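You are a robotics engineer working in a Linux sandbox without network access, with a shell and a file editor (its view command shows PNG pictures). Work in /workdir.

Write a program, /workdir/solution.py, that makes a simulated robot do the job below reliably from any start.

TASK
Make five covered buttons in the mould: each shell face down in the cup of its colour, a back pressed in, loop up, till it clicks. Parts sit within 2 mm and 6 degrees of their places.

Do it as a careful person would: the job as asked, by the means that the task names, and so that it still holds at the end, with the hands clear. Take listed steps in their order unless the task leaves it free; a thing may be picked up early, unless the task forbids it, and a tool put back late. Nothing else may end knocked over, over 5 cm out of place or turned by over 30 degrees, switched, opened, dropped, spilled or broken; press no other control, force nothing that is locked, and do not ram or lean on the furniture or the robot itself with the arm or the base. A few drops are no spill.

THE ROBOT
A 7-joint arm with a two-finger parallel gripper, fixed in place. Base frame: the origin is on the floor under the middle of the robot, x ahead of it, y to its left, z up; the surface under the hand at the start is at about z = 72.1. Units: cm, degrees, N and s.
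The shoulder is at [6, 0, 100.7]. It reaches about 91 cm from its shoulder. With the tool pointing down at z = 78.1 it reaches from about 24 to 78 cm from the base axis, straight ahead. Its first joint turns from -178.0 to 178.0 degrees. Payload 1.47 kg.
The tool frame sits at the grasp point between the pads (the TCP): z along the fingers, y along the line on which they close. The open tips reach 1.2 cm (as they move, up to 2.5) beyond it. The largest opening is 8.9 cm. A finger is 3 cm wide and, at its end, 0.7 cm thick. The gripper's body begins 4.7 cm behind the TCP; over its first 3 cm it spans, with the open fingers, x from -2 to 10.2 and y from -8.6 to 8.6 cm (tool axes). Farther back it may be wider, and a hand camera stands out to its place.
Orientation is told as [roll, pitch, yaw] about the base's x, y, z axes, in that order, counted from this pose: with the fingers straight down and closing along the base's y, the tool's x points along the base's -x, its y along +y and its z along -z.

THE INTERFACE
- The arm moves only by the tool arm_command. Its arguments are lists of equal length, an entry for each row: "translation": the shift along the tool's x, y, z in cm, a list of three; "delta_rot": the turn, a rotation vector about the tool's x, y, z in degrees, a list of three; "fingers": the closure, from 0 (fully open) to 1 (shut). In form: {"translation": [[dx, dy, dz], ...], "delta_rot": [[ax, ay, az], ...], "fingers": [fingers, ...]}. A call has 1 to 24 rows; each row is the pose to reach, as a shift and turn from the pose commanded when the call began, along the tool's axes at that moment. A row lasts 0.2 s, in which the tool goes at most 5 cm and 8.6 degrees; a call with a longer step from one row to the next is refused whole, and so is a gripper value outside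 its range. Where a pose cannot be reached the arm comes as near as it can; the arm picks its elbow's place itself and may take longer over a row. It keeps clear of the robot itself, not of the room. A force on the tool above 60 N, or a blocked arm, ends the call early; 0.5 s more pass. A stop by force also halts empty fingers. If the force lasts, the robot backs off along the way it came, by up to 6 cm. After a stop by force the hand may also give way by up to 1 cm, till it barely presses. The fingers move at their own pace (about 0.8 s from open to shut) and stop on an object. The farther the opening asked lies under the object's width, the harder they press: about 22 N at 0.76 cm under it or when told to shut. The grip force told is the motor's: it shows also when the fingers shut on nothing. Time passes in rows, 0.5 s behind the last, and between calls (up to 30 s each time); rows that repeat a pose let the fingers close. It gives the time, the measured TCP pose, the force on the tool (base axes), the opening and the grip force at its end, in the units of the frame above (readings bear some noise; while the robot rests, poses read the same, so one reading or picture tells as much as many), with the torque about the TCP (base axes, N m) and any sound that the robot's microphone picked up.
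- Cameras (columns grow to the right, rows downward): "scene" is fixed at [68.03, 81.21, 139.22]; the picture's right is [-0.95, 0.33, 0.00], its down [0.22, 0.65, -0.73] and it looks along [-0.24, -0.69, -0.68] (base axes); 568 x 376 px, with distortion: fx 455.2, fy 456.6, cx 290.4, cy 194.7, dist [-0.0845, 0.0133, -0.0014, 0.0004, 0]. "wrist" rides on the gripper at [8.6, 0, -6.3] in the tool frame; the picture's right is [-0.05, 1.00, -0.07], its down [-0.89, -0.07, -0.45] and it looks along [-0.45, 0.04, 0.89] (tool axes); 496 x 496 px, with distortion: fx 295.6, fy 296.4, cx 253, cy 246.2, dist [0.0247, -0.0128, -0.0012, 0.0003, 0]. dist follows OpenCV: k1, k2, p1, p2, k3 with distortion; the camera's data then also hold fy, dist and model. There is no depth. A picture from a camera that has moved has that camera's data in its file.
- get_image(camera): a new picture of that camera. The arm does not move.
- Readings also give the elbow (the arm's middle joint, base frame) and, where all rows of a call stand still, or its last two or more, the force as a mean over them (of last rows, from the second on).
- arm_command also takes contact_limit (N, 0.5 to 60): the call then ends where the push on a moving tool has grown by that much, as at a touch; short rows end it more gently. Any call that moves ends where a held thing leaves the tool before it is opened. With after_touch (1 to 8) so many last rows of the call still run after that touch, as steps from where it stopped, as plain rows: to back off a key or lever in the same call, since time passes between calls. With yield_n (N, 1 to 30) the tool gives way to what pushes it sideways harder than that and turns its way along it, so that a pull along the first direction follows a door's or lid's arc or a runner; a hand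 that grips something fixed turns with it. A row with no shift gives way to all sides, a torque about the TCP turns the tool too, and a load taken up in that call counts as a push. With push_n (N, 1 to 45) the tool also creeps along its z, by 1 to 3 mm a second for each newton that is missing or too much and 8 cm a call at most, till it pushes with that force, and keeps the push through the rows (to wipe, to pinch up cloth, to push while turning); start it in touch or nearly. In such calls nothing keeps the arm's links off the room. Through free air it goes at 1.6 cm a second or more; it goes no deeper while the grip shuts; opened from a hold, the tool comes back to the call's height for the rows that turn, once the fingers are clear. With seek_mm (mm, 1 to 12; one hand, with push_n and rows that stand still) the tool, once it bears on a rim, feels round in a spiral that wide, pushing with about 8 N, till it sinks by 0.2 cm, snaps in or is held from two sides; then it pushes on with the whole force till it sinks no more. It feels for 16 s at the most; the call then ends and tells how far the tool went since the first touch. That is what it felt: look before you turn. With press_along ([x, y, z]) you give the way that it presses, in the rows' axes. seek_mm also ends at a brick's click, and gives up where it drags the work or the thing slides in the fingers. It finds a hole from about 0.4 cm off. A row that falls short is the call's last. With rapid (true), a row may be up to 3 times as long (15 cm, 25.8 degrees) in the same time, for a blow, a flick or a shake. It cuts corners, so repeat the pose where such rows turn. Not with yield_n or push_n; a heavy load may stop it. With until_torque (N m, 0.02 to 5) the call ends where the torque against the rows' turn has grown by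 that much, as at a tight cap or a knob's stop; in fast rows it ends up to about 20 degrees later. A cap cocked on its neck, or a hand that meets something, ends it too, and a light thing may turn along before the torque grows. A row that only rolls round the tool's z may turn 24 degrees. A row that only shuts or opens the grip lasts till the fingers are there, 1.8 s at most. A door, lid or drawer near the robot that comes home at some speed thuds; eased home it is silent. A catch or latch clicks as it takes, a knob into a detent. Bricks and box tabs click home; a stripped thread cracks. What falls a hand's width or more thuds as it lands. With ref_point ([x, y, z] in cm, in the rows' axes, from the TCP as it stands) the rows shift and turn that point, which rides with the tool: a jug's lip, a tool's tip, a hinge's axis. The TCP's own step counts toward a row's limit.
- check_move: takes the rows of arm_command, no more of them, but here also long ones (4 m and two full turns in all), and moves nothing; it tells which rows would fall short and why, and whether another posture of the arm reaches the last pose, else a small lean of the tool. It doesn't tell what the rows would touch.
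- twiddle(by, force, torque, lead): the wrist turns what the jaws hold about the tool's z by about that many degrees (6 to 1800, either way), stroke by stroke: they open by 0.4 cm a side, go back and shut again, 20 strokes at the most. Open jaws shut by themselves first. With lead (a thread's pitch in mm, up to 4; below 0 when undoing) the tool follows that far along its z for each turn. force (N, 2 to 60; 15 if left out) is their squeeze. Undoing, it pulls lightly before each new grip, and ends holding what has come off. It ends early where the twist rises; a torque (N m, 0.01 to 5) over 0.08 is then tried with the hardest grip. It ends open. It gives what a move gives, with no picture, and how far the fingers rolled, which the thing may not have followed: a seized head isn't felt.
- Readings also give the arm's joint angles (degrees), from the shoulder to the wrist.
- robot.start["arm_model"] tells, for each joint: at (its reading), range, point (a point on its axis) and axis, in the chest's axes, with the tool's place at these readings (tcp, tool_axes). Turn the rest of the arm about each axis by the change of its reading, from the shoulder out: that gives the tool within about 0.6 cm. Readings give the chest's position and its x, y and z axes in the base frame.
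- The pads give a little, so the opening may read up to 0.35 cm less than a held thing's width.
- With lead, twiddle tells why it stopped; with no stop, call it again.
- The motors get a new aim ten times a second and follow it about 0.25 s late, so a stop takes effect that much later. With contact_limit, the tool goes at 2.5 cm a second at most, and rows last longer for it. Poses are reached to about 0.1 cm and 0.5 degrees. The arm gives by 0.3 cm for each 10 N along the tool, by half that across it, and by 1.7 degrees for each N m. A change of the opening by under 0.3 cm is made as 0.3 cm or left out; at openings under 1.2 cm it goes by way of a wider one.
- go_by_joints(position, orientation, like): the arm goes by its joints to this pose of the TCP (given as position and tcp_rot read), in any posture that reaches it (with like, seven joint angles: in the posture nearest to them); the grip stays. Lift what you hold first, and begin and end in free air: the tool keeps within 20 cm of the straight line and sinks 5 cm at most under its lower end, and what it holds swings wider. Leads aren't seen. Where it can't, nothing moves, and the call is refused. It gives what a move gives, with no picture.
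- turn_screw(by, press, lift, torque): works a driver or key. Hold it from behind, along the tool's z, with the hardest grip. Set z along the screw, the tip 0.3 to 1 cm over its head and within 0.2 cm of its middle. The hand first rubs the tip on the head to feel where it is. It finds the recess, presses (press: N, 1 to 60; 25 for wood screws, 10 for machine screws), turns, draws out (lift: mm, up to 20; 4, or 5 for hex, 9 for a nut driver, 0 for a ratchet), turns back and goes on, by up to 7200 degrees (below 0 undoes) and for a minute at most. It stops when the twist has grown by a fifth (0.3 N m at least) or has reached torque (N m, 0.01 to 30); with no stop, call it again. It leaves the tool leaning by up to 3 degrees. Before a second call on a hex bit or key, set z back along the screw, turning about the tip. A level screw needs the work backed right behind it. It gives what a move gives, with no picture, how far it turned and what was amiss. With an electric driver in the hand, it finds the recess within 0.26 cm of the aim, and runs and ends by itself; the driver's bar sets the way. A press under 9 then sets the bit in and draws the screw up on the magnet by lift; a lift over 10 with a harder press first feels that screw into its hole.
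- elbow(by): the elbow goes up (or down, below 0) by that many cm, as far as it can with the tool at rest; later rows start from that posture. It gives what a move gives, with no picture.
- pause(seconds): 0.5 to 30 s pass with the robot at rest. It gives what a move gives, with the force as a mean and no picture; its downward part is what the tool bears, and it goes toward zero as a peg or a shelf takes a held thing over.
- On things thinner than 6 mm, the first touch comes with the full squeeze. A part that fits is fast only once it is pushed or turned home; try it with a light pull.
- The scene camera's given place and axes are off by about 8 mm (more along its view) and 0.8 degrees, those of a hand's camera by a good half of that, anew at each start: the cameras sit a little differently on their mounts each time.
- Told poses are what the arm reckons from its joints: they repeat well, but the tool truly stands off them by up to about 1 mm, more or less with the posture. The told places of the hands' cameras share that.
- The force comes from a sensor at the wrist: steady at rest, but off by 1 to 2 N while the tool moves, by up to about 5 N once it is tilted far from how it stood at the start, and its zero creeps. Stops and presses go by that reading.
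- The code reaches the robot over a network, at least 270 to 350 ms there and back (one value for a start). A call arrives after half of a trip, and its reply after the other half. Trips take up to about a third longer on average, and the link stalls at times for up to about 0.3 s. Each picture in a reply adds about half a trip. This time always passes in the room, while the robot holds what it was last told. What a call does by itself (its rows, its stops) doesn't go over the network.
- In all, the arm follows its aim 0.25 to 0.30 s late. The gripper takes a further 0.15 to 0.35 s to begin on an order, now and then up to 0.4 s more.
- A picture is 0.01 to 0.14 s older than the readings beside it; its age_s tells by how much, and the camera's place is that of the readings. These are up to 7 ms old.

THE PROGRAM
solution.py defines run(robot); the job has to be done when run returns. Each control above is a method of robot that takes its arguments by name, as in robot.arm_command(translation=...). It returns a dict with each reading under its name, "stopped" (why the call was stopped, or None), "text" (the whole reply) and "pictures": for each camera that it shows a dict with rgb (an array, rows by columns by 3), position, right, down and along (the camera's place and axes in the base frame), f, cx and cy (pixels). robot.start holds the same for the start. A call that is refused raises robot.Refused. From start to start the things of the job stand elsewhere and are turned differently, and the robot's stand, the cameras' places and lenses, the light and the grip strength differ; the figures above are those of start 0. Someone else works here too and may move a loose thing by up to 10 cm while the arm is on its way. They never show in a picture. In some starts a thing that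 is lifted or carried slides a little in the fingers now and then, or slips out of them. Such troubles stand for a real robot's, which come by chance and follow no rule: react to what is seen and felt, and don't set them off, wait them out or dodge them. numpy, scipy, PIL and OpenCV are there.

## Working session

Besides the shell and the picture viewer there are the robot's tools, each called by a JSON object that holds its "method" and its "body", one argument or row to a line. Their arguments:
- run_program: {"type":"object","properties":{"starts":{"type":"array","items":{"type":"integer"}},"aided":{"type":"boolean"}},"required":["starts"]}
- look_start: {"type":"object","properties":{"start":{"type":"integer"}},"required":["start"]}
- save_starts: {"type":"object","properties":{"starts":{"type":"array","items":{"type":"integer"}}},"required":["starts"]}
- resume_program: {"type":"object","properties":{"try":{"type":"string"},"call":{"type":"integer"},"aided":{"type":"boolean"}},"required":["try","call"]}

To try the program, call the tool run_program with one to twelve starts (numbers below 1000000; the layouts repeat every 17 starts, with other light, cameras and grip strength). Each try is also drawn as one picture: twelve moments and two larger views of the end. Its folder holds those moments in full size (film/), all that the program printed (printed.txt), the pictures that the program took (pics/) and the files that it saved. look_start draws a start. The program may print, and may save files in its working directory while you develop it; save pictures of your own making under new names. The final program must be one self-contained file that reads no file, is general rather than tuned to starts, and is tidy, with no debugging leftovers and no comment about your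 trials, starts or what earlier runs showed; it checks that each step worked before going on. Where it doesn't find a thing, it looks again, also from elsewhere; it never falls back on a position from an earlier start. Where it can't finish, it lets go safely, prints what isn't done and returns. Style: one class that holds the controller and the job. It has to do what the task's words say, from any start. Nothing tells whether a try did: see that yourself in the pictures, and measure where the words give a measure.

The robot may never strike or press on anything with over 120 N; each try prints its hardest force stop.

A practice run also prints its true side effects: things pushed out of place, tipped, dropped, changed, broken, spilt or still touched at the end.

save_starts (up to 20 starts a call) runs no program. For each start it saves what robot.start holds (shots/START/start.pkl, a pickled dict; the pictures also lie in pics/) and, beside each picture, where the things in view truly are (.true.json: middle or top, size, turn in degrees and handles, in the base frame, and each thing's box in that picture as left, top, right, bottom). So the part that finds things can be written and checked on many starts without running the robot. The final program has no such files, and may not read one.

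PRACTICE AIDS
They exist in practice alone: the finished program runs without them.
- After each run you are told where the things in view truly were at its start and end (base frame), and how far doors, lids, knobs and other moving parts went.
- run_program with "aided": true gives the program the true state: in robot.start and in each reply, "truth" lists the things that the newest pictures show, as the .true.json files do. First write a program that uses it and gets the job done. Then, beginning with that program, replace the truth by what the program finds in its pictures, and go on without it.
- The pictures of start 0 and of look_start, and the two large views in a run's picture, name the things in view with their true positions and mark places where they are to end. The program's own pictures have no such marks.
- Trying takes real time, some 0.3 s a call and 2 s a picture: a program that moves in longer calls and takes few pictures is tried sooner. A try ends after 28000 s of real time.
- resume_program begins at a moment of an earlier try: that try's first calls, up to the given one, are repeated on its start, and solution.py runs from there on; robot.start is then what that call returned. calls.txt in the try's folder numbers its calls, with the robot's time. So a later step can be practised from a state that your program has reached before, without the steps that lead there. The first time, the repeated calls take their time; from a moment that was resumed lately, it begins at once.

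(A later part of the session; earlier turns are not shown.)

```bash
cd /workdir && sed -n 1,143p solution.py; sed -n 650,905p solution.py
```

```text
"""Make five covered buttons: seat each shell in the cup of its colour and snap a back into it.

Lengths are in cm, angles in degrees, forces in N.  A hand pose is [x, y, z, spin, lean]: the point
between the fingertips, the hand's turn about the vertical (0: camera on the side away from the
robot) and its lean about the closing line (above 0: the fingers point toward the camera's side).
The mould's layout is [x, y, yaw, scale].  A part's foot is the middle of the face that belongs
underneath, and its axis points from there to its open side or its loop.
"""
import contextlib
import itertools
from types import SimpleNamespace

import cv2
import numpy as np
from scipy import ndimage
from scipy.optimize import least_squares
from scipy.spatial.transform import Rotation

# The mould and the parts at nominal size; their common scale is measured.
CUP_PLACES = np.array([[-6.0, 2.9], [0.0, 2.9], [6.0, 2.9], [-3.0, -2.9], [3.0, -2.9]])
CUP_SIZES = ("large", "large", "large", "small", "small")
PLATE_HALF = np.array([9.25, 6.0])
PLATE_BARE = np.array([[-7.5, -4.5], [7.5, -4.5], [-7.5, -2.5], [7.5, -2.5], [0.0, -4.8]])
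PLATE_TOP, CUP_FLOOR, CUP_TOP = 1.2, 1.8, 2.5
CUP_RADIUS = {"large": 2.4, "small": 1.95}
SHELL_RADIUS = {"large": 1.9, "small": 1.45}
SHELL_FLOOR, SHELL_TOP, SHELL_WALL = 0.6, 1.1, 0.3
DISC_TOP, LOOP_TOP, LOOP_HALF = 0.45, 1.65, np.array([0.6, 0.19])
METAL = {("shell", "large"): (1.4, 0.65), ("shell", "small"): (0.95, 0.65),  # radius and height of the bare disc
         ("back", "large"): (1.63, DISC_TOP), ("back", "small"): (1.18, DISC_TOP)}
BODY_TOP = {"shell": SHELL_TOP, "back": DISC_TOP}
# A part's round body: the height of its middle, half that of its wall, and the rounding of its edges.
DRUM = {"shell": (0.6, 0.29, 0.23), "back": (0.33, 0.08, 0.1)}
SEAT = {"shell": CUP_FLOOR, "back": CUP_FLOOR + SHELL_FLOOR}  # where a part's foot is to rest
PAINT = {"red": (185, 55, 60), "green": (60, 125, 75), "blue": (45, 70, 135),
         "yellow": (225, 185, 60), "pink": (225, 135, 165)}
COLOURS = {"large": ("red", "green", "blue"), "small": ("yellow", "pink")}

TABLE_ABOUT = 72.1  # a first guess; the height is then seen and felt
TALLEST = 25.0  # of the things that stand near the work
FULL_OPENING = 8.9
TIP_REACH = 2.5
# Sections through a finger: the distance behind its tip, half its width, and its thickness.
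FINGER_SECTIONS = ((0.0, 1.3, 0.65), (1.5, 1.5, 0.95), (4.0, 1.5, 1.4), (5.0, 1.6, 2.4), (8.0, 1.8, 5.0))
FINGER_HALF = 1.4
RIM_GRIP, LOOP_GRIP, WALL_GRIP = 0.48, 0.87, 0.4  # how far the fingertips reach down past the top of what they hold
HOVER = 6.5
SURVEY_HEIGHT = TALLEST + 3.5
# Distance from the shoulder, bearing from the mould's, and lean.
SURVEY_STOPS = ((42, -18, 25), (52, -42, 25), (74, -40, 30), (62, -22, 28), (77, -18, 36), (74, 0, 30),
                (77, 18, 36), (62, 22, 28), (74, 40, 30), (52, 42, 25), (42, 18, 25))
SPINS = np.arange(-150.0, 151, 5)
LEANS = np.arange(-45.0, 71, 5)
PAD_SHIFTS = 0.35 * np.arange(-3, 4)  # across the width of the fingers
POINTING_DOWN = np.diag([-1.0, 1.0, -1.0])
UP = np.array([0.0, 0.0, 1.0])


# ---------------------------------------------------------------- geometry

def unit(v):
    return v / np.maximum(np.linalg.norm(v, axis=-1, keepdims=True), 1e-9)


def wrap(angle, period=360.0):
    return (angle + period / 2) % period - period / 2


def heading(angle):
    """Level unit vectors at these angles."""
    a = np.radians(angle)
    return np.stack([np.cos(a), np.sin(a), np.zeros_like(a)], -1)


def turned(xy, angle):
    """Plane vectors turned by an angle."""
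    c, s = np.cos(np.radians(angle)), np.sin(np.radians(angle))
    return np.stack([c * xy[..., 0] - s * xy[..., 1], s * xy[..., 0] + c * xy[..., 1]], -1)


def at_height(xy, z):
    xy = np.asarray(xy, float)
    return np.concatenate([xy, np.broadcast_to(z, xy.shape[:-1])[..., None]], -1)


def raised(pose, height):
    return pose + [0.0, 0.0, height, 0.0, 0.0]


def spokes(count):
    return heading(np.arange(count) * 360.0 / count)


def grid(*axes):
    """All combinations of the values, along a last axis."""
    return np.stack(np.meshgrid(*axes, indexing="ij"), -1)


def steps(most, count):
    """All rows of so many whole numbers from -most to most."""
    return grid(*[np.arange(-most, most + 1)] * count).reshape(-1, count)


def frame(axis):
    """Axes, as columns, of which this is the third."""
    across = unit(np.cross(axis, np.eye(3)[np.abs(axis).argmin()]))
    return np.column_stack([across, np.cross(axis, across), axis])


def tilt(axis):
    return np.degrees(np.arctan2(np.hypot(axis[0], axis[1]), axis[2]))


def turn_matrix(vector):
    return Rotation.from_rotvec(vector, degrees=True).as_matrix()


def tool_axes(tcp_rot):
    return Rotation.from_euler("xyz", tcp_rot, degrees=True).as_matrix() @ POINTING_DOWN


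def tip_reach(opening):
    """How far the fingertips lie beyond the TCP; they swing on links of 5.5 cm."""
    return TIP_REACH - 5.5 + np.sqrt(5.5 ** 2 - (opening / 2 - 0.9) ** 2)


def batches(rows):
    """Rows split into as many calls as they need."""
    return np.array_split(rows, -(-len(rows) // 24))


def lean_cost(lean):
    return 0.003 * np.abs(lean) + 0.0004 * (lean - 35).clip(0) ** 2 + 0.001 * (lean + 30).clip(None, 0) ** 2


def righting_costs(slant):
    """The cost of each lean for setting down a part that the hand holds at this slant."""
    left = np.abs(wrap(np.asarray(slant)[..., None] - LEANS))
    return lean_cost(LEANS) + 0.025 * left + 0.001 * (left - 45).clip(0) ** 2


# ---------------------------------------------------------------- pictures

class ButtonMaker:
    """Holds the robot's controls and does the job.  A step that goes wrong raises RuntimeError."""

    def __init__(self, robot):
        self.robot = robot
        self.reading = robot.start
        model = robot.start["arm_model"]
        joints = np.array(model["point"], float)
        behind = joints[5] - np.array(model["tcp"], float)
        self.shoulder = np.array(robot.start["chest position"], float) + joints[0]
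        self.upper_arm = np.linalg.norm(joints[3] - joints[0])
        self.forearm = np.linalg.norm(joints[5] - joints[3])
        self.forearm_crank = np.linalg.norm(np.cross(joints[5] - joints[3], model["axis"][4])) / self.forearm
        self.wrist_back = TIP_REACH - behind @ np.array(model["axis"][6], float)
        self.wrist_aside = np.linalg.norm(np.cross(behind, model["axis"][6]))
        self.read_pose()
        self.camera = (robot.start["pictures"]["wrist"]["position"] - self.pose[:3]) @ self.aim_axes
        self.opening = FULL_OPENING
        self.mount, self.cast = np.zeros(6), np.zeros(3)
        self.table = TABLE_ABOUT
        self.layout = self.colours = self.edge = self.wood = self.room = self.held = self.lost = None
        self.parts, self.failed_grasps = [], []
        self.seated, self.clicked = set(), set()
        self.random = np.random.default_rng(0)

    # ---- the arm's shape

    def bearing(self, place):
        return np.degrees(np.arctan2(place[..., 1] - self.shoulder[1], place[..., 0] - self.shoulder[0]))

    def polar(self, poses):
        """Poses with x and y exchanged for distance and bearing from the shoulder."""
        distance = np.linalg.norm(poses[..., :2] - self.shoulder[:2], axis=-1)
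        return np.concatenate([np.stack([distance, self.bearing(poses)], -1), poses[..., 2:]], -1)

    def cartesian(self, polar):
        xy = self.shoulder[:2] + polar[..., :1] * heading(polar[..., 1])[..., :2]
        return np.concatenate([xy, polar[..., 2:]], -1)

    def axes(self, poses):
        """The tool's axes, as columns."""
        level = heading(self.bearing(poses) + poses[..., 3])
        cos, sin = np.cos(np.radians(poses[..., 4:])), np.sin(np.radians(poses[..., 4:]))
        return np.stack([cos * level + sin * UP, np.cross(level, UP), sin * level - cos * UP], -1)

    def wrist_and_elbow(self, poses):
        """Where they are with the elbow up."""
        along = self.axes(poses)[..., 2]
        reach = poses[..., :3] - self.wrist_back * along - self.shoulder
        reach -= self.wrist_aside * unit(reach - (reach * along).sum(-1, keepdims=True) * along)
        span = np.linalg.norm(reach, axis=-1, keepdims=True)
        way = reach / span
        ahead = (span ** 2 + self.upper_arm ** 2 - self.forearm ** 2) / (2 * span)
        rise = np.sqrt(np.maximum(self.upper_arm ** 2 - ahead ** 2, 0)) * unit(UP - way * way[..., 2:])
        return self.shoulder + reach, self.shoulder + ahead * way + rise

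    def wrist_bend(self, poses, wrist, elbow):
        """About the sine of the wrist's bend; near and below 0 its joints would flip over."""
        hinge = heading(self.bearing(wrist) + 90)
        forearm = unit(wrist - elbow)
        under = unit(np.cross(hinge, forearm) - self.forearm_crank * forearm)
        down, aside = ((self.axes(poses)[..., 2] * way).sum(-1) for way in (under, hinge))
        return np.hypot(aside, down.clip(0)) + 0.6 * down.clip(None, 0)

    def hand_balls(self):
        """Balls that enclose the hand: x, y, z from the fingertips in the tool's axes, and radius."""
        gap = self.opening / 2 + (0.6 if self.held else 0.0)
        half = [[x, gap + 0.35, z, 0.65] for x in (-0.8, 0.0, 0.8) for z in (-0.65, -2.0)]
        half += [[0, gap + 0.8, -4.5, 1.8], [0, gap + 2.2, -7.5, 2.0], [0, gap + 2.5, -10.5, 2.0],
                 [0, 1.8, -11, 4.0], [0, 1.8, -15, 4.0]]
        middle = [[*self.camera - [0, 0, 0.7], 2.5], [-4.5, 0, -13, 2.6], [0, 0, -20, 5.0], [0, 0, -self.wrist_back, 6.0]]
        return np.concatenate([half, np.multiply(half, [1, -1, 1, 1]), middle])

    def room_distance(self, points):
        cells = np.moveaxis(points - self.room.corner, -1, 0)
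        return ndimage.map_coordinates(self.room.distances, cells, order=1, mode="nearest")

    def open_ground(self, xy):
        """How far points on the table lie from its edge and from everything on it."""
        spots = at_height(xy, self.table)
        gaps = [plate_distance(xy, self.layout), spots @ self.edge[0] - self.edge[1], self.room_distance(spots + 2 * UP)]
        gaps += [np.linalg.norm(spots - part.foot, axis=-1) - 2 for part in self.parts if part.trust > 0.4]
        return np.min(gaps, 0)

    def low_things(self, xy, parts):
        """How far points lie beside the plate, the cups, what is in them and these parts; and the tops of them all."""
        scale, cups = self.layout[3], cup_places(self.layout)
        posts = [(cups[cup], CUP_RADIUS[size], CUP_TOP) for cup, size in enumerate(CUP_SIZES)]
        posts += [(cups[cup], SHELL_RADIUS[CUP_SIZES[cup]], CUP_FLOOR + SHELL_TOP) for cup in self.seated]
        posts += [(cups[cup], LOOP_HALF[0], SEAT["back"] + LOOP_TOP) for cup in self.clicked]
        posts += [(part.foot[:2], body_radius(part), BODY_TOP[part.kind]) for part in parts]
        posts += [(part.foot[:2], LOOP_HALF[0], LOOP_TOP) for part in parts if part.kind == "back"]
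        sides = [(np.linalg.norm(xy - place, axis=-1) - scale * radius).clip(0) for place, radius, _ in posts]
        tops = [top for _, _, top in posts]
        return np.stack([plate_distance(xy, self.layout), *sides], -1), self.table + scale * np.array([PLATE_TOP, *tops])

    def crowding(self, poses, neighbours=None):
        """0 for poses within reach and well clear of everything, about 1 where something touches.

        The low things on the table, mould and parts, count only if these parts are given."""
        balls = self.hand_balls()
        hand = poses[..., None, :3] + balls[:, :3] @ np.swapaxes(self.axes(poses), -1, -2)
        wrist, elbow = self.wrist_and_elbow(poses)
        arm = wrist[..., None, :] + (elbow - wrist)[..., None, :] * np.linspace(0, 0.6, 4)[:, None]
        centres, radii = np.concatenate([hand, arm], -2), np.concatenate([balls[:, 3], [7.5, 6.5, 6.0, 6.0]])
        clearance = (self.room_distance(centres) - radii).min(-1)
        span, bend = np.linalg.norm(wrist - self.shoulder, axis=-1), self.wrist_bend(poses, wrist, elbow)
        cost = (1 - clearance / 3).clip(0) ** 2 - clearance.clip(None, 0)
        cost += 3 * (span - (self.upper_arm + self.forearm - 1.6)).clip(0)
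        cost += (21 - span).clip(0) + 0.002 * (34 - span).clip(0) ** 2
        cost += 4 * (1 - bend / 0.3).clip(0) ** 2 + 0.15 * (1 - bend / 0.5).clip(0) ** 2
        if neighbours is not None:
            sides, tops = self.low_things(hand[..., :2], neighbours)
            gaps = np.hypot(sides, (hand[..., 2:] - tops).clip(0)).min(-1) - balls[:, 3]
            cost += 0.5 * (1 - gaps.min(-1) / 0.6).clip(0) ** 2
        return cost

    # ---- moving

    def read_pose(self):
        """Take the pose from the last reading."""
        self.aim_axes = axes = tool_axes(self.reading["tcp_rot"])
        tip = np.array(self.reading["position"], float) + TIP_REACH * axes[:, 2]
        spin = wrap(np.degrees(np.arctan2(axes[0, 1], -axes[1, 1])) - self.bearing(tip))
        self.pose = np.array([*tip, spin, np.degrees(np.arctan2(axes[2, 0], -axes[2, 2]))])

    def force(self):
        return np.array(self.reading.get("mean force", self.reading["wrist_force"]), float)

    def send(self, rows, brace=(0.0, 0.0, 0.0), **options):
        """Run poses as one call, and see that a held part is still there; true if nothing stopped it.

        The brace is a further turn of the hand, for all rows or for each, to make up for a load."""
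        rows = np.array(rows, float)
        axes = turn_matrix(brace) @ self.axes(rows)
        shifts = rows[:, :3] - self.pose[:3] - TIP_REACH * (axes[:, :, 2] - self.aim_axes[:, 2])
        self.reading = self.robot.arm_command(
            translation=(shifts @ self.aim_axes).tolist(),
            delta_rot=Rotation.from_matrix(self.aim_axes.T @ axes).as_rotvec(degrees=True).tolist(),
            fingers=[float(np.clip(1 - self.opening / FULL_OPENING, 0, 1))] * len(rows), **options)
        self.pose, self.aim_axes = rows[-1], axes[-1]
        if self.reading["stopped"]:
            self.read_pose()
        if self.held and self.reading["gripper_width"] < self.opening + min(0.2, self.held.width / 3):
            self.lost, self.held, self.opening = self.held, None, self.opening + 1.5
            self.lost.foot = at_height(self.pose[:2] + (rows[0] - self.pose)[:2].clip(-3, 3), self.table)
            raise RuntimeError("the part slipped out of the fingers")
        return not self.reading["stopped"]

    def sweep(self, start, end, stride):
        """Poses on an arc round the shoulder, no more than a stride and a row's turn apart."""
        a, b = self.polar(start), self.polar(end)
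        change = b - a
        length = np.linalg.norm([change[0], np.radians(change[1]) * max(a[0], b[0]), change[2]])
        turn = np.hypot(max(abs(change[1] + change[3]), abs(change[3])), change[4])
        count = max(1, int(np.ceil(max(length / stride, turn / 8.0))))
        return self.cartesian(a + change * np.linspace(0, 1, count + 1)[1:, None])

    def move(self, *poses, stride=4.2, **options):
        """Go through poses in free air."""
        stops = [self.pose, *np.array(poses, float)]
        for rows in batches(np.concatenate([self.sweep(a, b, stride) for a, b in zip(stops, stops[1:])])):
            done = self.send(rows, **options)
            self.read_pose()
            if not done or np.any(np.abs(self.pose - rows[-1]) > [0.6, 0.6, 0.6, 4.0, 4.0]):
                raise RuntimeError(self.reading["stopped"] or "the arm fell short of a pose")

    def route(self, goal):
        """Stops on a short way to a pose, clear of the room; a held part goes round the mould, not across it."""
        ends = self.polar(np.array([self.pose, goal]))
        lowest = [30, -120, min(self.table + HOVER, *ends[:, 2]), -155, LEANS[0]]
        highest = [90, 150, self.table + 35, 155, LEANS[-1]]

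        def costs(vias):
            stops = np.insert(vias, [0, vias.shape[1]], ends, axis=1)
            legs = np.diff(stops, axis=1)
            lengths = np.linalg.norm(legs * [1, 1, 2 if self.held else 1, 0.2, 0.4], axis=-1)
            path = self.cartesian(stops[:, :-1, None] + legs[:, :, None] * np.linspace(0, 1, 14)[:, None])
            crowding = self.crowding(path)
            rough = (1 - self.open_ground(path[..., :2]) / 3).clip(0) if self.held else 0.0
            return (lengths * (1 + 30 * crowding + 8 * rough).mean(-1)).sum(1) + 100 * crowding.max((1, 2))

        direct = self.crowding(np.array([self.pose, *self.sweep(self.pose, goal, 2.0)]))
        if direct.max() <= max(direct[0], direct[-1]) + 0.01 and (not self.held or len(direct) < 4):
            return [goal]
        vias = np.array([ends + [[-inward, 0, up, 0, 0], [-later, 0, up, 0, 0]]
                         for inward in (0, 8, 16, 28) for later in (0, 8, 16, 28) for up in (0, 4, 10, 22)])
        vias = np.concatenate([vias[:, :1], vias.mean(1, keepdims=True), vias[:, 1:]], 1).clip(lowest, highest)
        for spread in np.geomspace(12, 1.5, 20):
            best = vias[np.argsort(costs(vias))[:8]]
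            noise = self.random.normal(size=(18, *best.shape)) * (self.random.random((18, *best.shape)) < 0.3)
            tries = (best + noise * spread * [1, 1, 0.7, 5, 1.5]).reshape(-1, *best.shape[1:])
            vias = np.concatenate([best, tries.clip(lowest, highest)])
        return [*self.cartesian(vias[0]), goal]

    def travel(self, goal):
        """Go to a pose round whatever is in the way, after mending a twisted arm or a sagging elbow."""
        joints = self.reading["joint angles"]
        sag = self.wrist_and_elbow(self.pose)[1][2] - self.reading["elbow"][2]
        if not self.held and (joints[5] < -15 or abs(joints[4]) > 130 or abs(joints[2]) > 75):
            self.take_posture(self.bearing(self.pose))
        elif joints[5] > 10 and sag > 1.0:
            self.reading = self.robot.elbow(by=float(min(sag, 5) + 1))
            self.read_pose()
        self.move(*self.route(goal), stride=3.0 if self.held else 4.2)

    def take_posture(self, bearing):
        """Rise above everything by a way that the arm can go, and go by the joints into the working posture."""
        distance, here, _, spin, lean = self.polar(self.pose)
        top = self.table + SURVEY_HEIGHT + 7
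        for goal in self.cartesian(np.array([[min(distance, 64), here, top, spin, lean], [62, here, top, spin, 0],
                                             [56, here - 20, top, 0, 0], [56, here + 20, top, 0, 0]])):
            with contextlib.suppress(RuntimeError):
                self.move(*self.route(goal) if self.room else [goal])
            if self.pose[2] > self.table + SURVEY_HEIGHT:
                break
        else:
            raise RuntimeError("the arm could not rise")
        pose = self.cartesian(np.array([48.0, bearing, top, 0.0, 0.0]))
        turn = Rotation.from_matrix(self.axes(pose) @ POINTING_DOWN).as_euler("xyz", degrees=True)
        self.reading = self.robot.go_by_joints(position=(pose[:3] + TIP_REACH * UP).tolist(), orientation=turn.tolist(),
                                               like=[float(bearing), 0, 0, 100, 0, 80, 0])
        self.read_pose()

    def drawn_back(self, poses, height=HOVER):
        """Poses drawn back along the fingers, or more steeply, till the tips are this high over the table."""
        along = self.axes(poses)[..., 2]
        slant = along[..., :2] / np.maximum(-along[..., 2:], np.linalg.norm(along[..., :2], axis=-1, keepdims=True))
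        shift = at_height(-slant, 1.0) * (self.table + height - poses[..., 2:3])
        return np.concatenate([poses[..., :3] + shift, poses[..., 3:]], -1)

    def set_fingers(self, opening):
        self.opening = opening
        self.send([self.pose] * 2)

    def touch_down(self, pose, above, below):
        """Sink onto a pose till something bears the hand; tells how far above the pose it ends."""
        self.move(raised(pose, above), stride=0.5, contact_limit=6.0)
        for rows in batches(self.sweep(raised(pose, above), raised(pose, -below), 0.08)):
            if not self.send(rows, contact_limit=3.0):
                break
        return self.pose[2] - pose[2]

    # ---- looking

    def look(self):
        view = make_view(self.robot.get_image(camera="wrist")["pictures"]["wrist"], self.reading)
        remount(view, self.mount)
        mask_hand(view, 0.3 if self.mount.any() else 0.6)
        if part := self.held:
            rim = (self.layout[3] * body_radius(part) + 0.1) * spokes(24) @ frame(part.upward).T
            body = part.offset + np.concatenate([rim, rim + BODY_TOP[part.kind] * part.upward])
            mask_solid(view, self.pose[:3] + body @ self.aim_axes.T)
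        view.cast = self.cast
        return view
```

```bash
cd /workdir && sed -n 995,1504p solution.py
```

```text
        self.parts = [part for part in self.parts if np.linalg.norm(part.foot[:2] - place[:2]) > 2.0]

    def sure_parts(self):
        return [part for part in self.parts if part.trust > 0.5]

    def look_at_mould(self, spin, height):
        """A picture of the whole mould from about this spin and height."""
        shifts = grid([-5, 0, 5], [-5, 0, 5], [0, 3, 8, 22], [-50, -25, 0, 25, 50], [0, 12, 25]).reshape(-1, 5)
        poses = [*self.layout[:2], self.table + height, spin, 0] + shifts
        poses[:, 3] = poses[:, 3].clip(SPINS[0], SPINS[-1])
        costs = 20 * self.crowding(poses) + np.abs(shifts) @ [0.03, 0.03, 0.03, 0.005, 0.01]
        self.travel(poses[costs.argmin()])
        return self.look()

    def prepare(self):
        """Find everything, and measure the camera's mount and the table's height."""
        overview = [self.find_mould(), *self.survey()]
        self.calibrate(overview, 0.3)
        self.map_table(overview)
        close = [self.look_at_mould(spin, height) for spin, height in ((-140, 12), (-70, HOVER), (10, 10), (130, HOVER))]
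        self.calibrate(overview + close, 0.7)
        self.opening = 1.5
        spot = self.free_spot(0.0)
        self.travel(self.drawn_back(spot))
        self.table += self.touch_down(spot, 1.2, 1.5)
        touched = self.reading["stopped"]
        self.move(self.drawn_back(spot))
        if not touched:
            raise RuntimeError("the table was not felt")
        self.calibrate(overview + close, 0.001)
        self.map_table(overview)

    def track_mould(self, view):
        """Measure the mould anew, also if it was moved; false if the picture doesn't show it well."""
        def settle(layout):
            values, share = fit_rings(lambda x: mould_rings(view, self.table, np.append(x, self.layout[3])),
                                      layout[:3], [1.0, 1.0, 10.0], (0.2, 0.1, 0.08))
            if share > 0.6:
                self.layout[:3] = values
            return share > 0.6

        if settle(self.layout):
            return True
        mould = spot_mould(view, self.layout, 24, self.table)
        return settle(outline_mould(view, self.table, mould.layout if mould else self.layout)[0])

    def regain_mould(self):
        for spin, height in ((self.pose[3], 16), (0, 26), (90, 26), (-90, 26)):
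            view = self.look_at_mould(spin, height)
            if self.track_mould(view):
                return view
        raise RuntimeError("the mould went out of sight")

    # ---- taking a part

    def best_pose(self, poses, costs, neighbours=None):
        """The one of these low poses that is best to come down to."""
        costs = costs + self.crowding(poses, neighbours) + self.crowding(self.drawn_back(poses))
        return (costs + 1e-4 * (np.abs(poses[:, 3] - self.pose[3]) + 0.5 * np.abs(poses[:, 3]))).argmin()

    def screening(self, poses, place):
        """How much of the camera's line of sight to a place runs through other things."""
        camera = poses[:, :3] + self.axes(poses) @ self.camera
        line = place + (camera - place)[:, None] * np.linspace(0.1, 0.9, 12)[:, None]
        return (1 - self.room_distance(line) / 1.5).clip(0, 1.5).mean(1)

    def handles(self, part):
        """The ways to grip a part: a back by its loop, anything across its rim, a stray shell also by its wall."""
        scale = self.layout[3]
        if part.kind == "back" and tilt(part.axis) < (50 if part.foot[2] > self.table + PLATE_TOP else 18):
            return [SimpleNamespace(name="loop", height=scale * LOOP_TOP, asides=[0.0], width=2 * scale * LOOP_HALF[1],
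                                    play=1.8, depth=scale * LOOP_GRIP, heading=part.loop)]
        radius, downhill = scale * body_radius(part), np.degrees(np.arctan2(part.axis[1], part.axis[0]))
        rim = SimpleNamespace(name="rim", height=scale * BODY_TOP[part.kind] * (1 + part.axis[2]) / 2, asides=[0.0],
                              width=2 * radius, play=1.2, depth=scale * RIM_GRIP + 0.3 * part.astray, heading=downhill)
        wall = SimpleNamespace(name="wall", height=scale * SHELL_TOP, asides=(radius - SHELL_WALL / 2) * np.array([-1, 1]),
                               width=SHELL_WALL, play=1.1, depth=WALL_GRIP, heading=downhill)
        return [rim, wall] if part.kind == "shell" and part.astray and tilt(part.axis) < 65 else [rim]

    def finger_lifts(self, poses, part, handle, neighbours):
        """How far these grip poses have to rise for the fingers to close freely."""
        scale = self.layout[3]
        across = np.outer([-1, 1], [handle.width / 2 + 0.1, self.opening / 2, self.opening / 2 + 0.65]).ravel()
        ends = grid(np.linspace(-FINGER_HALF, FINGER_HALF, 7), across, [0.0]).reshape(-1, 3)
        edges = grid([-FINGER_HALF, FINGER_HALF], across, [-0.35, -0.7, -1.05, -1.4, -1.9, -2.5]).reshape(-1, 3)
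        corners = poses[:, None, :3] + np.concatenate([ends, edges]) @ np.swapaxes(self.axes(poses), 1, 2)
        sides, tops = self.low_things(corners[..., :2], neighbours)
        sunk = np.where(sides < 0.2, tops, self.table + 0.12).max(-1) - corners[..., 2]
        if handle.name != "rim":
            over = (corners - part.foot) @ frame(part.axis) / scale
            inset = body_radius(part) - np.linalg.norm(over[..., :2], axis=-1)
            face = DISC_TOP if part.kind == "back" else np.where(inset > SHELL_WALL, SHELL_FLOOR, SHELL_TOP)
            on_part = inset > (-0.2 if part.kind == "back" else 0.0)
            sunk = np.where(on_part, np.maximum(sunk, scale * (face - over[..., 2]) / part.axis[2]), sunk)
        return (sunk.max(1) + 0.12).clip(0)

    def grasp_by(self, part, handle):
        """The best pose to grip a part at by this handle, its cost, and whether the part then sits square in the hand."""
        neighbours = [other for other in self.sure_parts() if np.linalg.norm((other.foot - part.foot)[:2]) > 2.0]
        self.opening = handle.width + handle.play
        middle = part.foot + handle.height * part.axis
        aligned = handle.heading - self.bearing(middle)
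        choices = grid(*middle[:, None], SPINS + wrap(aligned, 5), LEANS, PAD_SHIFTS, handle.asides).reshape(-1, 7)
        poses, (spins, leans, shifts, asides) = choices[:, :5], choices[:, 3:].T
        axes = self.axes(poses)
        upward = part.axis @ axes
        poses[:, :3] += shifts[:, None] * axes[..., 0] + handle.depth * axes[..., 2]
        poses[:, :3] += asides[:, None] * unit(axes[..., 1] - upward[:, 1:2] * part.axis)
        lifts = self.finger_lifts(poses, part, handle, neighbours)
        holds = np.minimum(handle.depth + lifts * axes[:, 2, 2], FINGER_HALF - np.abs(shifts + lifts * axes[:, 2, 0]))
        poses[:, :3] += lifts[:, None] * UP + (TIP_REACH - tip_reach(handle.width)) * axes[..., 2]

        askew = np.abs(wrap(spins - aligned, 180)) * (handle.name == "loop")
        square = (leans == 0) & (shifts == 0) & (asides == 0) & (lifts == 0) & (askew < 1)
        costs = 0.3 * ~square + 0.004 * askew + 0.05 * np.abs(shifts) + 5 * (0.55 - holds).clip(0) ** 2
        costs += (1 if handle.name == "loop" else 10) * upward[:, 1] ** 2
        costs += self.screening(self.drawn_back(poses), part.foot)
        costs += lean_cost(leans) + righting_costs(np.degrees(np.arctan2(upward[:, 0], -upward[:, 2]))).min(1)
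        for failed in self.failed_grasps:
            offsets = np.abs((poses[:, :3] - failed[:3]) @ self.axes(failed))
            costs += 0.25 * (axes * self.axes(failed)).sum(1).prod(1) ** 8 * (offsets < [2.5, 0.9, 2.5]).all(1)
        best = self.best_pose(poses, costs, neighbours)
        if handle.name == "rim" and not part.astray and self.crowding(poses[best]) > 1:
            self.opening = handle.width + 0.55
        return SimpleNamespace(pose=poses[best], cost=costs[best] + self.crowding(poses[best]), square=square[best],
                               width=handle.width, opening=self.opening)

    def plan_grasp(self, part):
        """Choose how to grip a part, and the opening for it."""
        grasp = min((self.grasp_by(part, handle) for handle in self.handles(part)), key=lambda one: one.cost)
        part.width, self.opening = grasp.width, grasp.opening
        return grasp

    def look_from_elsewhere(self, place, tried):
        """A picture of a place with the camera well away from where it was tried."""
        poses = grid([place[0]], [place[1]], [self.table], SPINS[::4], np.arange(-15.0, 46, 10)).reshape(-1, 5)
        poses = np.concatenate([self.drawn_back(poses, height) for height in (9, 14)])
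        cameras = poses[:, :3] + self.axes(poses) @ self.camera
        costs = 10 * self.crowding(poses) + 2 * self.screening(poses, place) - 2 * unit(cameras - place)[:, 2]
        costs += sum(np.exp(-np.linalg.norm(cameras - view.place, axis=1) / 5) for view in tried)
        self.travel(poses[(costs + 1e-3 * np.abs(poses[:, 3] - self.pose[3])).argmin()])
        return self.look()

    def part_for(self, kind, cup):
        """The shell or a back that a cup needs, as if it lay there."""
        return SimpleNamespace(kind=kind, size=CUP_SIZES[cup], colour=self.colours[cup] if kind == "shell" else None,
                               foot=at_height(cup_places(self.layout)[cup], self.table), grain=0.1)

    def locate(self, need):
        """Look at the likeliest places from close by till such a part shows clearly."""
        def wanted(part):
            return (part.kind, part.size, part.colour) == (need.kind, need.size, need.colour)

        def promise(part):
            doubt = 0.35 if part.grain > 0.1 and (part.kind == need.kind or part.size == need.size) else 0.0
            distance = np.linalg.norm(part.foot - self.pose[:3])
            return min(part.trust, 0.8) * (1.0 if wanted(part) else doubt) - 0.001 * distance

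        for shift in (None, 8.0):
            if shift is not None:
                self.take_stock([self.regain_mould(), *self.survey(shift * self.random.uniform(-1, 1))])
            tried = []
            for _ in range(10):
                guess = max(self.parts, key=promise, default=None)
                if guess is None or promise(guess) < 0.1:
                    break
                self.travel(self.drawn_back(self.plan_grasp(guess).pose))
                for again, least in enumerate((0.6, 0.45, 0.3)):
                    tried.append(self.look_from_elsewhere(guess.foot, tried) if again else self.look())
                    seen = self.note_parts(tried[-1], guess.foot, 14)
                    here = [part for part in seen if np.linalg.norm(part.foot - guess.foot) < 2.0 and part.trust > least]
                    if here and wanted(here[0]):
                        return here[0]
                    if here or any(wanted(part) and part.trust > 0.7 for part in seen):
                        break
                guess.trust *= 0.5
        self.lost = need
        raise RuntimeError("the part was not found upright on the table")

    def grip(self, part, pose):
        """Come down on a part, grip it and lift it; true if it is as wide as it should be."""
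        hover, opening = self.drawn_back(pose), self.opening
        self.failed_grasps.append(pose)
        if np.abs(hover - self.pose).max() > 2:
            self.travel(hover)
        if abs(self.reading["gripper_width"] - opening) > 0.5:
            self.set_fingers(opening)
        self.move(self.drawn_back(pose, pose[2] - self.table + 2.2), stride=2.0)
        if not self.send(self.sweep(self.pose, pose, 0.4), contact_limit=6.0):
            if self.pose[2] > pose[2] + 0.4:
                raise RuntimeError("the fingers met something")
            self.move(raised(self.pose, 0.1))
        self.set_fingers(max(part.width - 0.9, 0.0))
        self.read_pose()
        excess = self.reading["gripper_width"] - part.width
        if not -min(0.4, 0.55 * part.width) < excess < 1.2:
            self.set_fingers(opening)
            raise RuntimeError("the fingers missed the part")
        part.offset, part.upward = (part.foot - self.pose[:3]) @ self.aim_axes, part.axis @ self.aim_axes
        self.held = part
        self.forget(part.foot)
        self.move(self.drawn_back(pose, HOVER + 2 * part.astray), stride=1.5)
        self.failed_grasps.pop()
        return abs(excess) < 0.25

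    def free_spot(self, lean):
        """A pose with the fingertips on a bare part of the table, handy for the hand and the mould."""
        xy = self.layout[:2] + steps(14, 2) * 2.0
        spots = at_height(xy, self.table)
        reach = self.polar(spots)[:, 0]
        gaps = [self.open_ground(xy), self.room_distance(spots + 2 * UP) - 4, 72 - reach, reach - 34 - 0.25 * abs(lean)]
        costs = (5.5 - np.min(gaps, 0)).clip(0) ** 2 / 4 + 0.004 * np.linalg.norm(xy - self.pose[:2], axis=1)
        costs += 0.003 * np.linalg.norm(xy - self.layout[:2], axis=1)
        order = np.argsort(costs)[:40]
        poses = np.array([[*spots[i], spin, lean] for i in order for spin in SPINS[::2]])
        upright = self.crowding(poses * [1, 1, 1, 1, 0]).reshape(len(order), -1).clip(0, 1).mean(1)
        return poses[self.best_pose(poses, np.repeat(costs[order] + upright, len(SPINS[::2])), self.sure_parts())]

    def set_down(self):
        """Put the held part on a free spot of the table, as nearly upright as the hand can turn it."""
        part = self.held
        spot = self.free_spot(LEANS[righting_costs(np.degrees(np.arctan2(part.upward[0], -part.upward[2]))).argmin()])
        axes = self.axes(spot)
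        upward = axes @ part.upward
        pose = np.concatenate([spot[:3] - axes @ part.offset, spot[3:]])
        pose[2] += self.layout[3] * (body_radius(part) * np.hypot(*upward[:2]) - BODY_TOP[part.kind] * min(upward[2], 0))
        pose[2] = max(pose[2], self.table + FINGER_HALF * abs(axes[2, 0]))
        self.travel(self.drawn_back(pose, HOVER + 2 * part.astray))
        self.move(raised(pose, 2.5), stride=2.0)
        self.touch_down(pose, 0.9, 0.8)
        part.foot, part.loop, part.trust = spot[:3], self.bearing(pose) + pose[3], 1.0
        self.let_go()

    def let_go(self):
        """Open the fingers a little and draw back; the part counts as lost till it is accounted for."""
        self.lost, self.held = self.held, None
        self.set_fingers(max(self.reading["gripper_width"] + 0.9, 1.6))
        self.move(self.drawn_back(self.pose, HOVER + 2), stride=2.0)

    def fetch(self, kind, cup):
        """Take a part for a cup squarely; one that lies awkwardly is first brought to a free spot."""
        for last in (False, False, True):
            part = self.locate(self.part_for(kind, cup))
            grasp = self.plan_grasp(part)
            if self.grip(part, grasp.pose) and grasp.square and part.trust > 0.6:
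                return
            self.set_down()
            if not last:
                self.parts.append(part)
                self.lost = None
        raise RuntimeError("the part could not be gripped squarely")

    # ---- a part that went astray

    def ground(self, xy):
        """The height of the table, the plate, or the floor of a cup or of its shell, under points."""
        heights = [PLATE_TOP * (plate_distance(xy, self.layout * [1, 1, 1, 0.95]) == 0)]
        for cup, place in enumerate(cup_places(self.layout)):
            within = np.linalg.norm(xy - place, axis=-1) < CUP_RADIUS[CUP_SIZES[cup]] * self.layout[3] - 0.2
            heights.append(within * SEAT["back" if cup in self.seated else "shell"])
        return self.table + self.layout[3] * np.max(heights, 0)

    def sight(self, part, views, place, half):
        """Poses round a place in which the pictures show a lost part, the likeliest first."""
        def chance(poses):
            free = np.linalg.norm(poses[:, None, :2] - taken, axis=-1).min(1) > 2.0
            lowest = poses[:, :3] + 0.7 * scale * body_radius(part) * unit(poses[:, 5:] * poses[:, 3:] - UP)
            free &= lowest[:, 2] > self.ground(lowest[:, :2])
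            distance = np.linalg.norm(poses[:, :3] - place, axis=1) / half
            return free * (1 - 0.25 * distance.clip(0, 1)) * (0.85 + 0.15 * np.abs(poses[:, 5]))

        scale, cups = self.layout[3], cup_places(self.layout)
        taken = np.array([self.shoulder[:2], *cups[list(self.seated if part.kind == "shell" else self.clicked)],
                          *(other.foot[:2] for other in self.parts if other.trust > 0.6)])
        line = np.arange(-half, half, 0.5)
        poses = grid(place[0] + line, place[1] + line, self.table + np.arange(0.4, 4, 0.5), [0], [0], [1]).reshape(-1, 6)
        beside, height = plate_distance(poses[:, :2], self.layout), poses[:, 2] - self.table
        poses = poses[((beside < 1) | (height < 2.2)) & ((beside > 0) | (height > PLATE_TOP))
                      & (self.polar(poses)[:, 0] < 88) & (poses[:, :3] @ self.edge[0] > self.edge[1])
                      & (self.room_distance(poses[:, :3]) > 0)]
        places = off_the_wood(views, self.wood, poses[chance(poses) > 0, :3])
        for view in views:
            view.likeness = likeness(view, part, self.wood)
            mark_cups(view, self.table, self.layout)
        found = []
        for pose, score in spot_drums(views, part, scale, places, chance, self.random) if len(places) else ():
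            middle, axis, share = outline_drum(views, part, scale, pose)
            trust = share * min(score / 0.85, 1) * (chance(np.append(middle, axis)[None])[0] > 0)
            beside = plate_distance(middle[:2], self.layout)
            if part.kind == "back" and beside > 1.5 and (0.3 < abs(axis[2]) < 0.8 or middle[2] < self.table + 0.6):
                axis = axis * np.sign(axis[2] * (self.table + 0.75 - middle[2]))  # only its loop can prop it up there
            if axis[2] < 0 and beside == 0:
                trust *= 0.5 if np.linalg.norm(cups - middle[:2], axis=1).min() < 0.8 and part.kind == "shell" else 0.85
            found.append(SimpleNamespace(foot=middle - scale * DRUM[part.kind][0] * axis, axis=axis, trust=trust))
        found.sort(key=lambda one: -one.trust)
        return found

    def examine(self, part, place):
        """Look at a place from four sides; gives the likeliest pose of a lost part near it, if any."""
        views = []
        for _ in range(4):
            views.append(self.look_from_elsewhere(at_height(place[:2], self.table), views))
        if plate_distance(place[:2], self.layout) == 0:
            self.track_mould(views[0])
        for found in self.sight(part, views, place, 20):
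            found.loop = sum(loop_streaks(view, found.foot, found.axis, self.layout[3]) for view in views).argmax()
            return found
        return None

    def find_fallen(self, part, place):
        """Tell how a lost part lies near a place; a doubtful sight has to be repeated."""
        first = found = self.examine(part, place)
        if first and first.trust < 0.62:
            found = self.examine(part, first.foot)
        if not found or found.trust < (0.48 if np.linalg.norm(found.foot - first.foot) < 0.6 else 0.62):
            return False
        vars(part).update(vars(found), astray=True)
        return True

    def search_table(self, part):
        """Look for a lost part all over the table, and closely at what might be it."""
        visited = []
        for guess in self.sight(part, self.survey(self.random.uniform(-8, 8)), at_height(self.layout[:2], self.table), 45):
            if len(visited) < 4 and all(np.linalg.norm(guess.foot - place) > 6 for place in visited):
                visited.append(guess.foot)
                if self.find_fallen(part, guess.foot):
                    return True
        return False

    def retrieve(self):
        """Find the lost part and, unless it fell into its cup, get it to stand upright in the open."""
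        part, self.lost = self.lost, None
        for _ in range(7):
            if not self.find_fallen(part, part.foot) and not self.search_table(part):
                break
            flat = tilt(part.axis) < 8
            if flat and abs(part.foot[2] - self.table) < 0.4 and self.open_ground(part.foot[None, :2])[0] > 2.5:
                part.foot, part.axis, part.astray = at_height(part.foot[:2], self.table), UP, False
                self.forget(part.foot)
                self.parts.append(part)
                break
            if flat and part.kind == "shell":
                cup = self.colours.index(part.colour)
                if np.linalg.norm(cup_places(self.layout)[cup] - part.foot[:2]) < 0.4 and self.check_cup(cup, "shell"):
                    self.seated.add(cup)
                    break
            if not self.attempt(lambda: self.grip(part, self.plan_grasp(part).pose), self.set_down):
                self.come_up()
        self.lost = None

    # ---- the job

    def in_cup(self, view, cup, kind):
        """Whether the picture shows this cup's shell, or a back in that, lying flat in its middle."""
        floor = self.table + self.layout[3] * SEAT[kind]
        middle = cup_places(self.layout)[cup]
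        parts = find_parts(view, middle, 4, floor, self.layout[3])
        return any((part.kind, part.size) == (kind, CUP_SIZES[cup]) and part.trust > 0.4
                   and np.linalg.norm(part.foot[:2] - middle) < 0.25 for part in parts)

    def check_cup(self, cup, kind):
        """Whether a part of this kind is home in a cup, seen from here or else from other sides."""
        tried = []
        for again in range(3):
            place = at_height(cup_places(self.layout)[cup], self.table + CUP_TOP)
            tried.append(self.look_from_elsewhere(place, tried) if again else self.look())
            if self.in_cup(tried[-1] if self.track_mould(tried[-1]) else self.regain_mould(), cup, kind):
                return True
        return False

    def lower_into(self, cup):
        """Bring the held part over a cup, measure the cup from there and lower the part till it rests."""
        def poses():
            foot = at_height(cup_places(self.layout)[cup], self.table + SEAT[self.held.kind] * self.layout[3])
            poses = np.array([[*foot, spin, 0.0] for spin in (self.pose[3], *SPINS)])
            poses[:, :3] -= self.axes(poses) @ self.held.offset
            return poses

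        poor_view = 0.0
        for _ in range(4):
            self.travel(self.drawn_back(poses()[self.best_pose(poses(), poor_view)]))
            if not self.track_mould(self.look()):
                poor_view += 0.1 * (np.abs(poses()[:, 3] - self.pose[3]) < 30)
                self.regain_mould()
            elif np.linalg.norm(poses()[0, :2] - self.pose[:2]) < 1.0:
                rest = self.touch_down(poses()[0], 1.1, 0.6)
                if rest < -0.35:
                    self.seated.discard(cup)
                if not -0.35 <= rest < 0.42:
                    raise RuntimeError("the part did not come to rest on its seat")
                return
        raise RuntimeError("the cup could not be measured")

    def seat_shell(self, cup):
        self.fetch("shell", cup)
        self.lower_into(cup)
        self.held.foot = self.part_for("shell", cup).foot
        self.let_go()
        if not self.check_cup(cup, "shell"):
            raise RuntimeError("the shell is not in its cup")
        self.lost = None
        self.seated.add(cup)

    def press(self):
        """Push ever harder, keeping the push straight and the hand level, till a click is heard; then ease off."""
        def clicked():
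            return any(sound in str(self.reading.get("heard")) for sound in ("snap", "click"))

        start, idle = self.pose, self.force()
        step = 0.35 * (-0.5 * heading(self.bearing(start)) - UP)  # the arm gives outward as it is pushed up
        push, brace, count = np.zeros(3), np.zeros(3), 0
        while not clicked() and push[2] < 24 and count < 9:
            self.send([self.pose + [*step + (0.015 * push * [1, 1, 0]).clip(-0.15, 0.15), 0, 0]] * 3, brace)
            push, count = self.force() - idle, count + 1
            brace = np.degrees(np.cross(tool_axes(self.reading["tcp_rot"])[:, 2], self.aim_axes[:, 2]))
        shares = np.array([0.3, 0.6, 0.85, 1, 1, 1, 1, 0.7, 0.35, 0, 0])[:, None]
        for force in (35, 42, 50):  # these ease within the call, or the arm would count as blocked
            if not clicked() and push[2] >= 24 and not (force > 35 and self.reading["stopped"]):
                more = shares * (force / push[2] - 1)
                self.send(self.pose + more * (count - 0.3) * [*step, 0, 0], (1 + more) * brace)
        done = clicked()
        rows = self.sweep(self.pose, start, 0.5)
        self.send(rows, np.linspace(brace * (not self.reading["stopped"]), 0, len(rows) + 1)[1:])
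        if not done and not clicked():
            raise RuntimeError("the back did not click")

    def fit_back(self, cup):
        self.fetch("back", cup)
        self.lower_into(cup)
        self.press()
        self.clicked.add(cup)
        self.held = None
        self.let_go()

    def clear_cup(self, cup):
        """See whether a cup holds its shell, and take away a part that lies askew on it."""
        if self.check_cup(cup, "shell"):
            self.seated.add(cup)
            return
        for part in (self.part_for("back", cup), self.part_for("shell", cup)):
            if part.kind == "shell":
                self.seated.discard(cup)
            found = self.examine(part, part.foot)
            if found and found.trust > 0.5 and np.linalg.norm((found.foot - part.foot)[:2]) < 3:
                self.lost = part
                self.retrieve()
                return

    def come_up(self):
        """Rise from wherever the hand is, and put down what it still holds."""
        self.read_pose()
        self.move(self.drawn_back(self.pose, max(HOVER, self.pose[2] - self.table)))
        if self.held:
            self.set_down()

    def attempt(self, *stages):
        """Run stages till one fails; true if none did."""
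        try:
            for stage in stages:
                stage()
        except (RuntimeError, ValueError, self.robot.Refused) as trouble:
            print(f"Trouble: {trouble}")
            return False
        return True

    def advance(self, cup, failures):
        """Do the next step for a cup, after tidying up what earlier ones left."""
        if self.held or self.pose[2] < self.table + HOVER:
            self.come_up()
        if self.lost:
            self.retrieve()
        if failures and failures % 3 == 0:
            self.clear_cup(cup)
        (self.fit_back if cup in self.seated else self.seat_shell)(cup)

    def make_buttons(self):
        """Seat the shells, then fit the backs; a step that fails is tried again."""
        failures = np.zeros(len(CUP_SIZES), int)
        while waiting := [cup for cup in range(len(CUP_SIZES)) if cup not in self.clicked and failures[cup] < 12]:
            cup = min(waiting, key=lambda cup: (failures[cup] // 4, cup in self.seated))
            failures[cup] += not self.attempt(lambda: self.advance(cup, failures[cup]))

    def abandon(self):
        """Lower the held part right where it is, and let it go."""
        self.read_pose()
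        self.send(self.sweep(self.pose, self.drawn_back(self.pose, 0.0), 2.5), contact_limit=4.0)
        self.let_go()

    def inspect(self):
        """Look the buttons over, and end with the hand well above the mould."""
        view = self.regain_mould()
        for cup in sorted(self.clicked):
            if not self.in_cup(view, cup, "back") and not self.check_cup(cup, "back"):
                print(f"The {self.colours[cup]} button clicked, but its back doesn't show in place.")
        self.look_at_mould(self.pose[3], 16)

    def work(self):
        if any(self.attempt(self.prepare) for _ in range(3)):
            self.make_buttons()
            if not self.attempt(self.come_up) and self.held:
                self.attempt(self.abandon)
            self.attempt(self.inspect)
        for colour in PAINT:
            if colour not in [self.colours[cup] for cup in self.clicked]:
                print(f"Not done: the {colour} button.")


def run(robot):
    ButtonMaker(robot).work()
```

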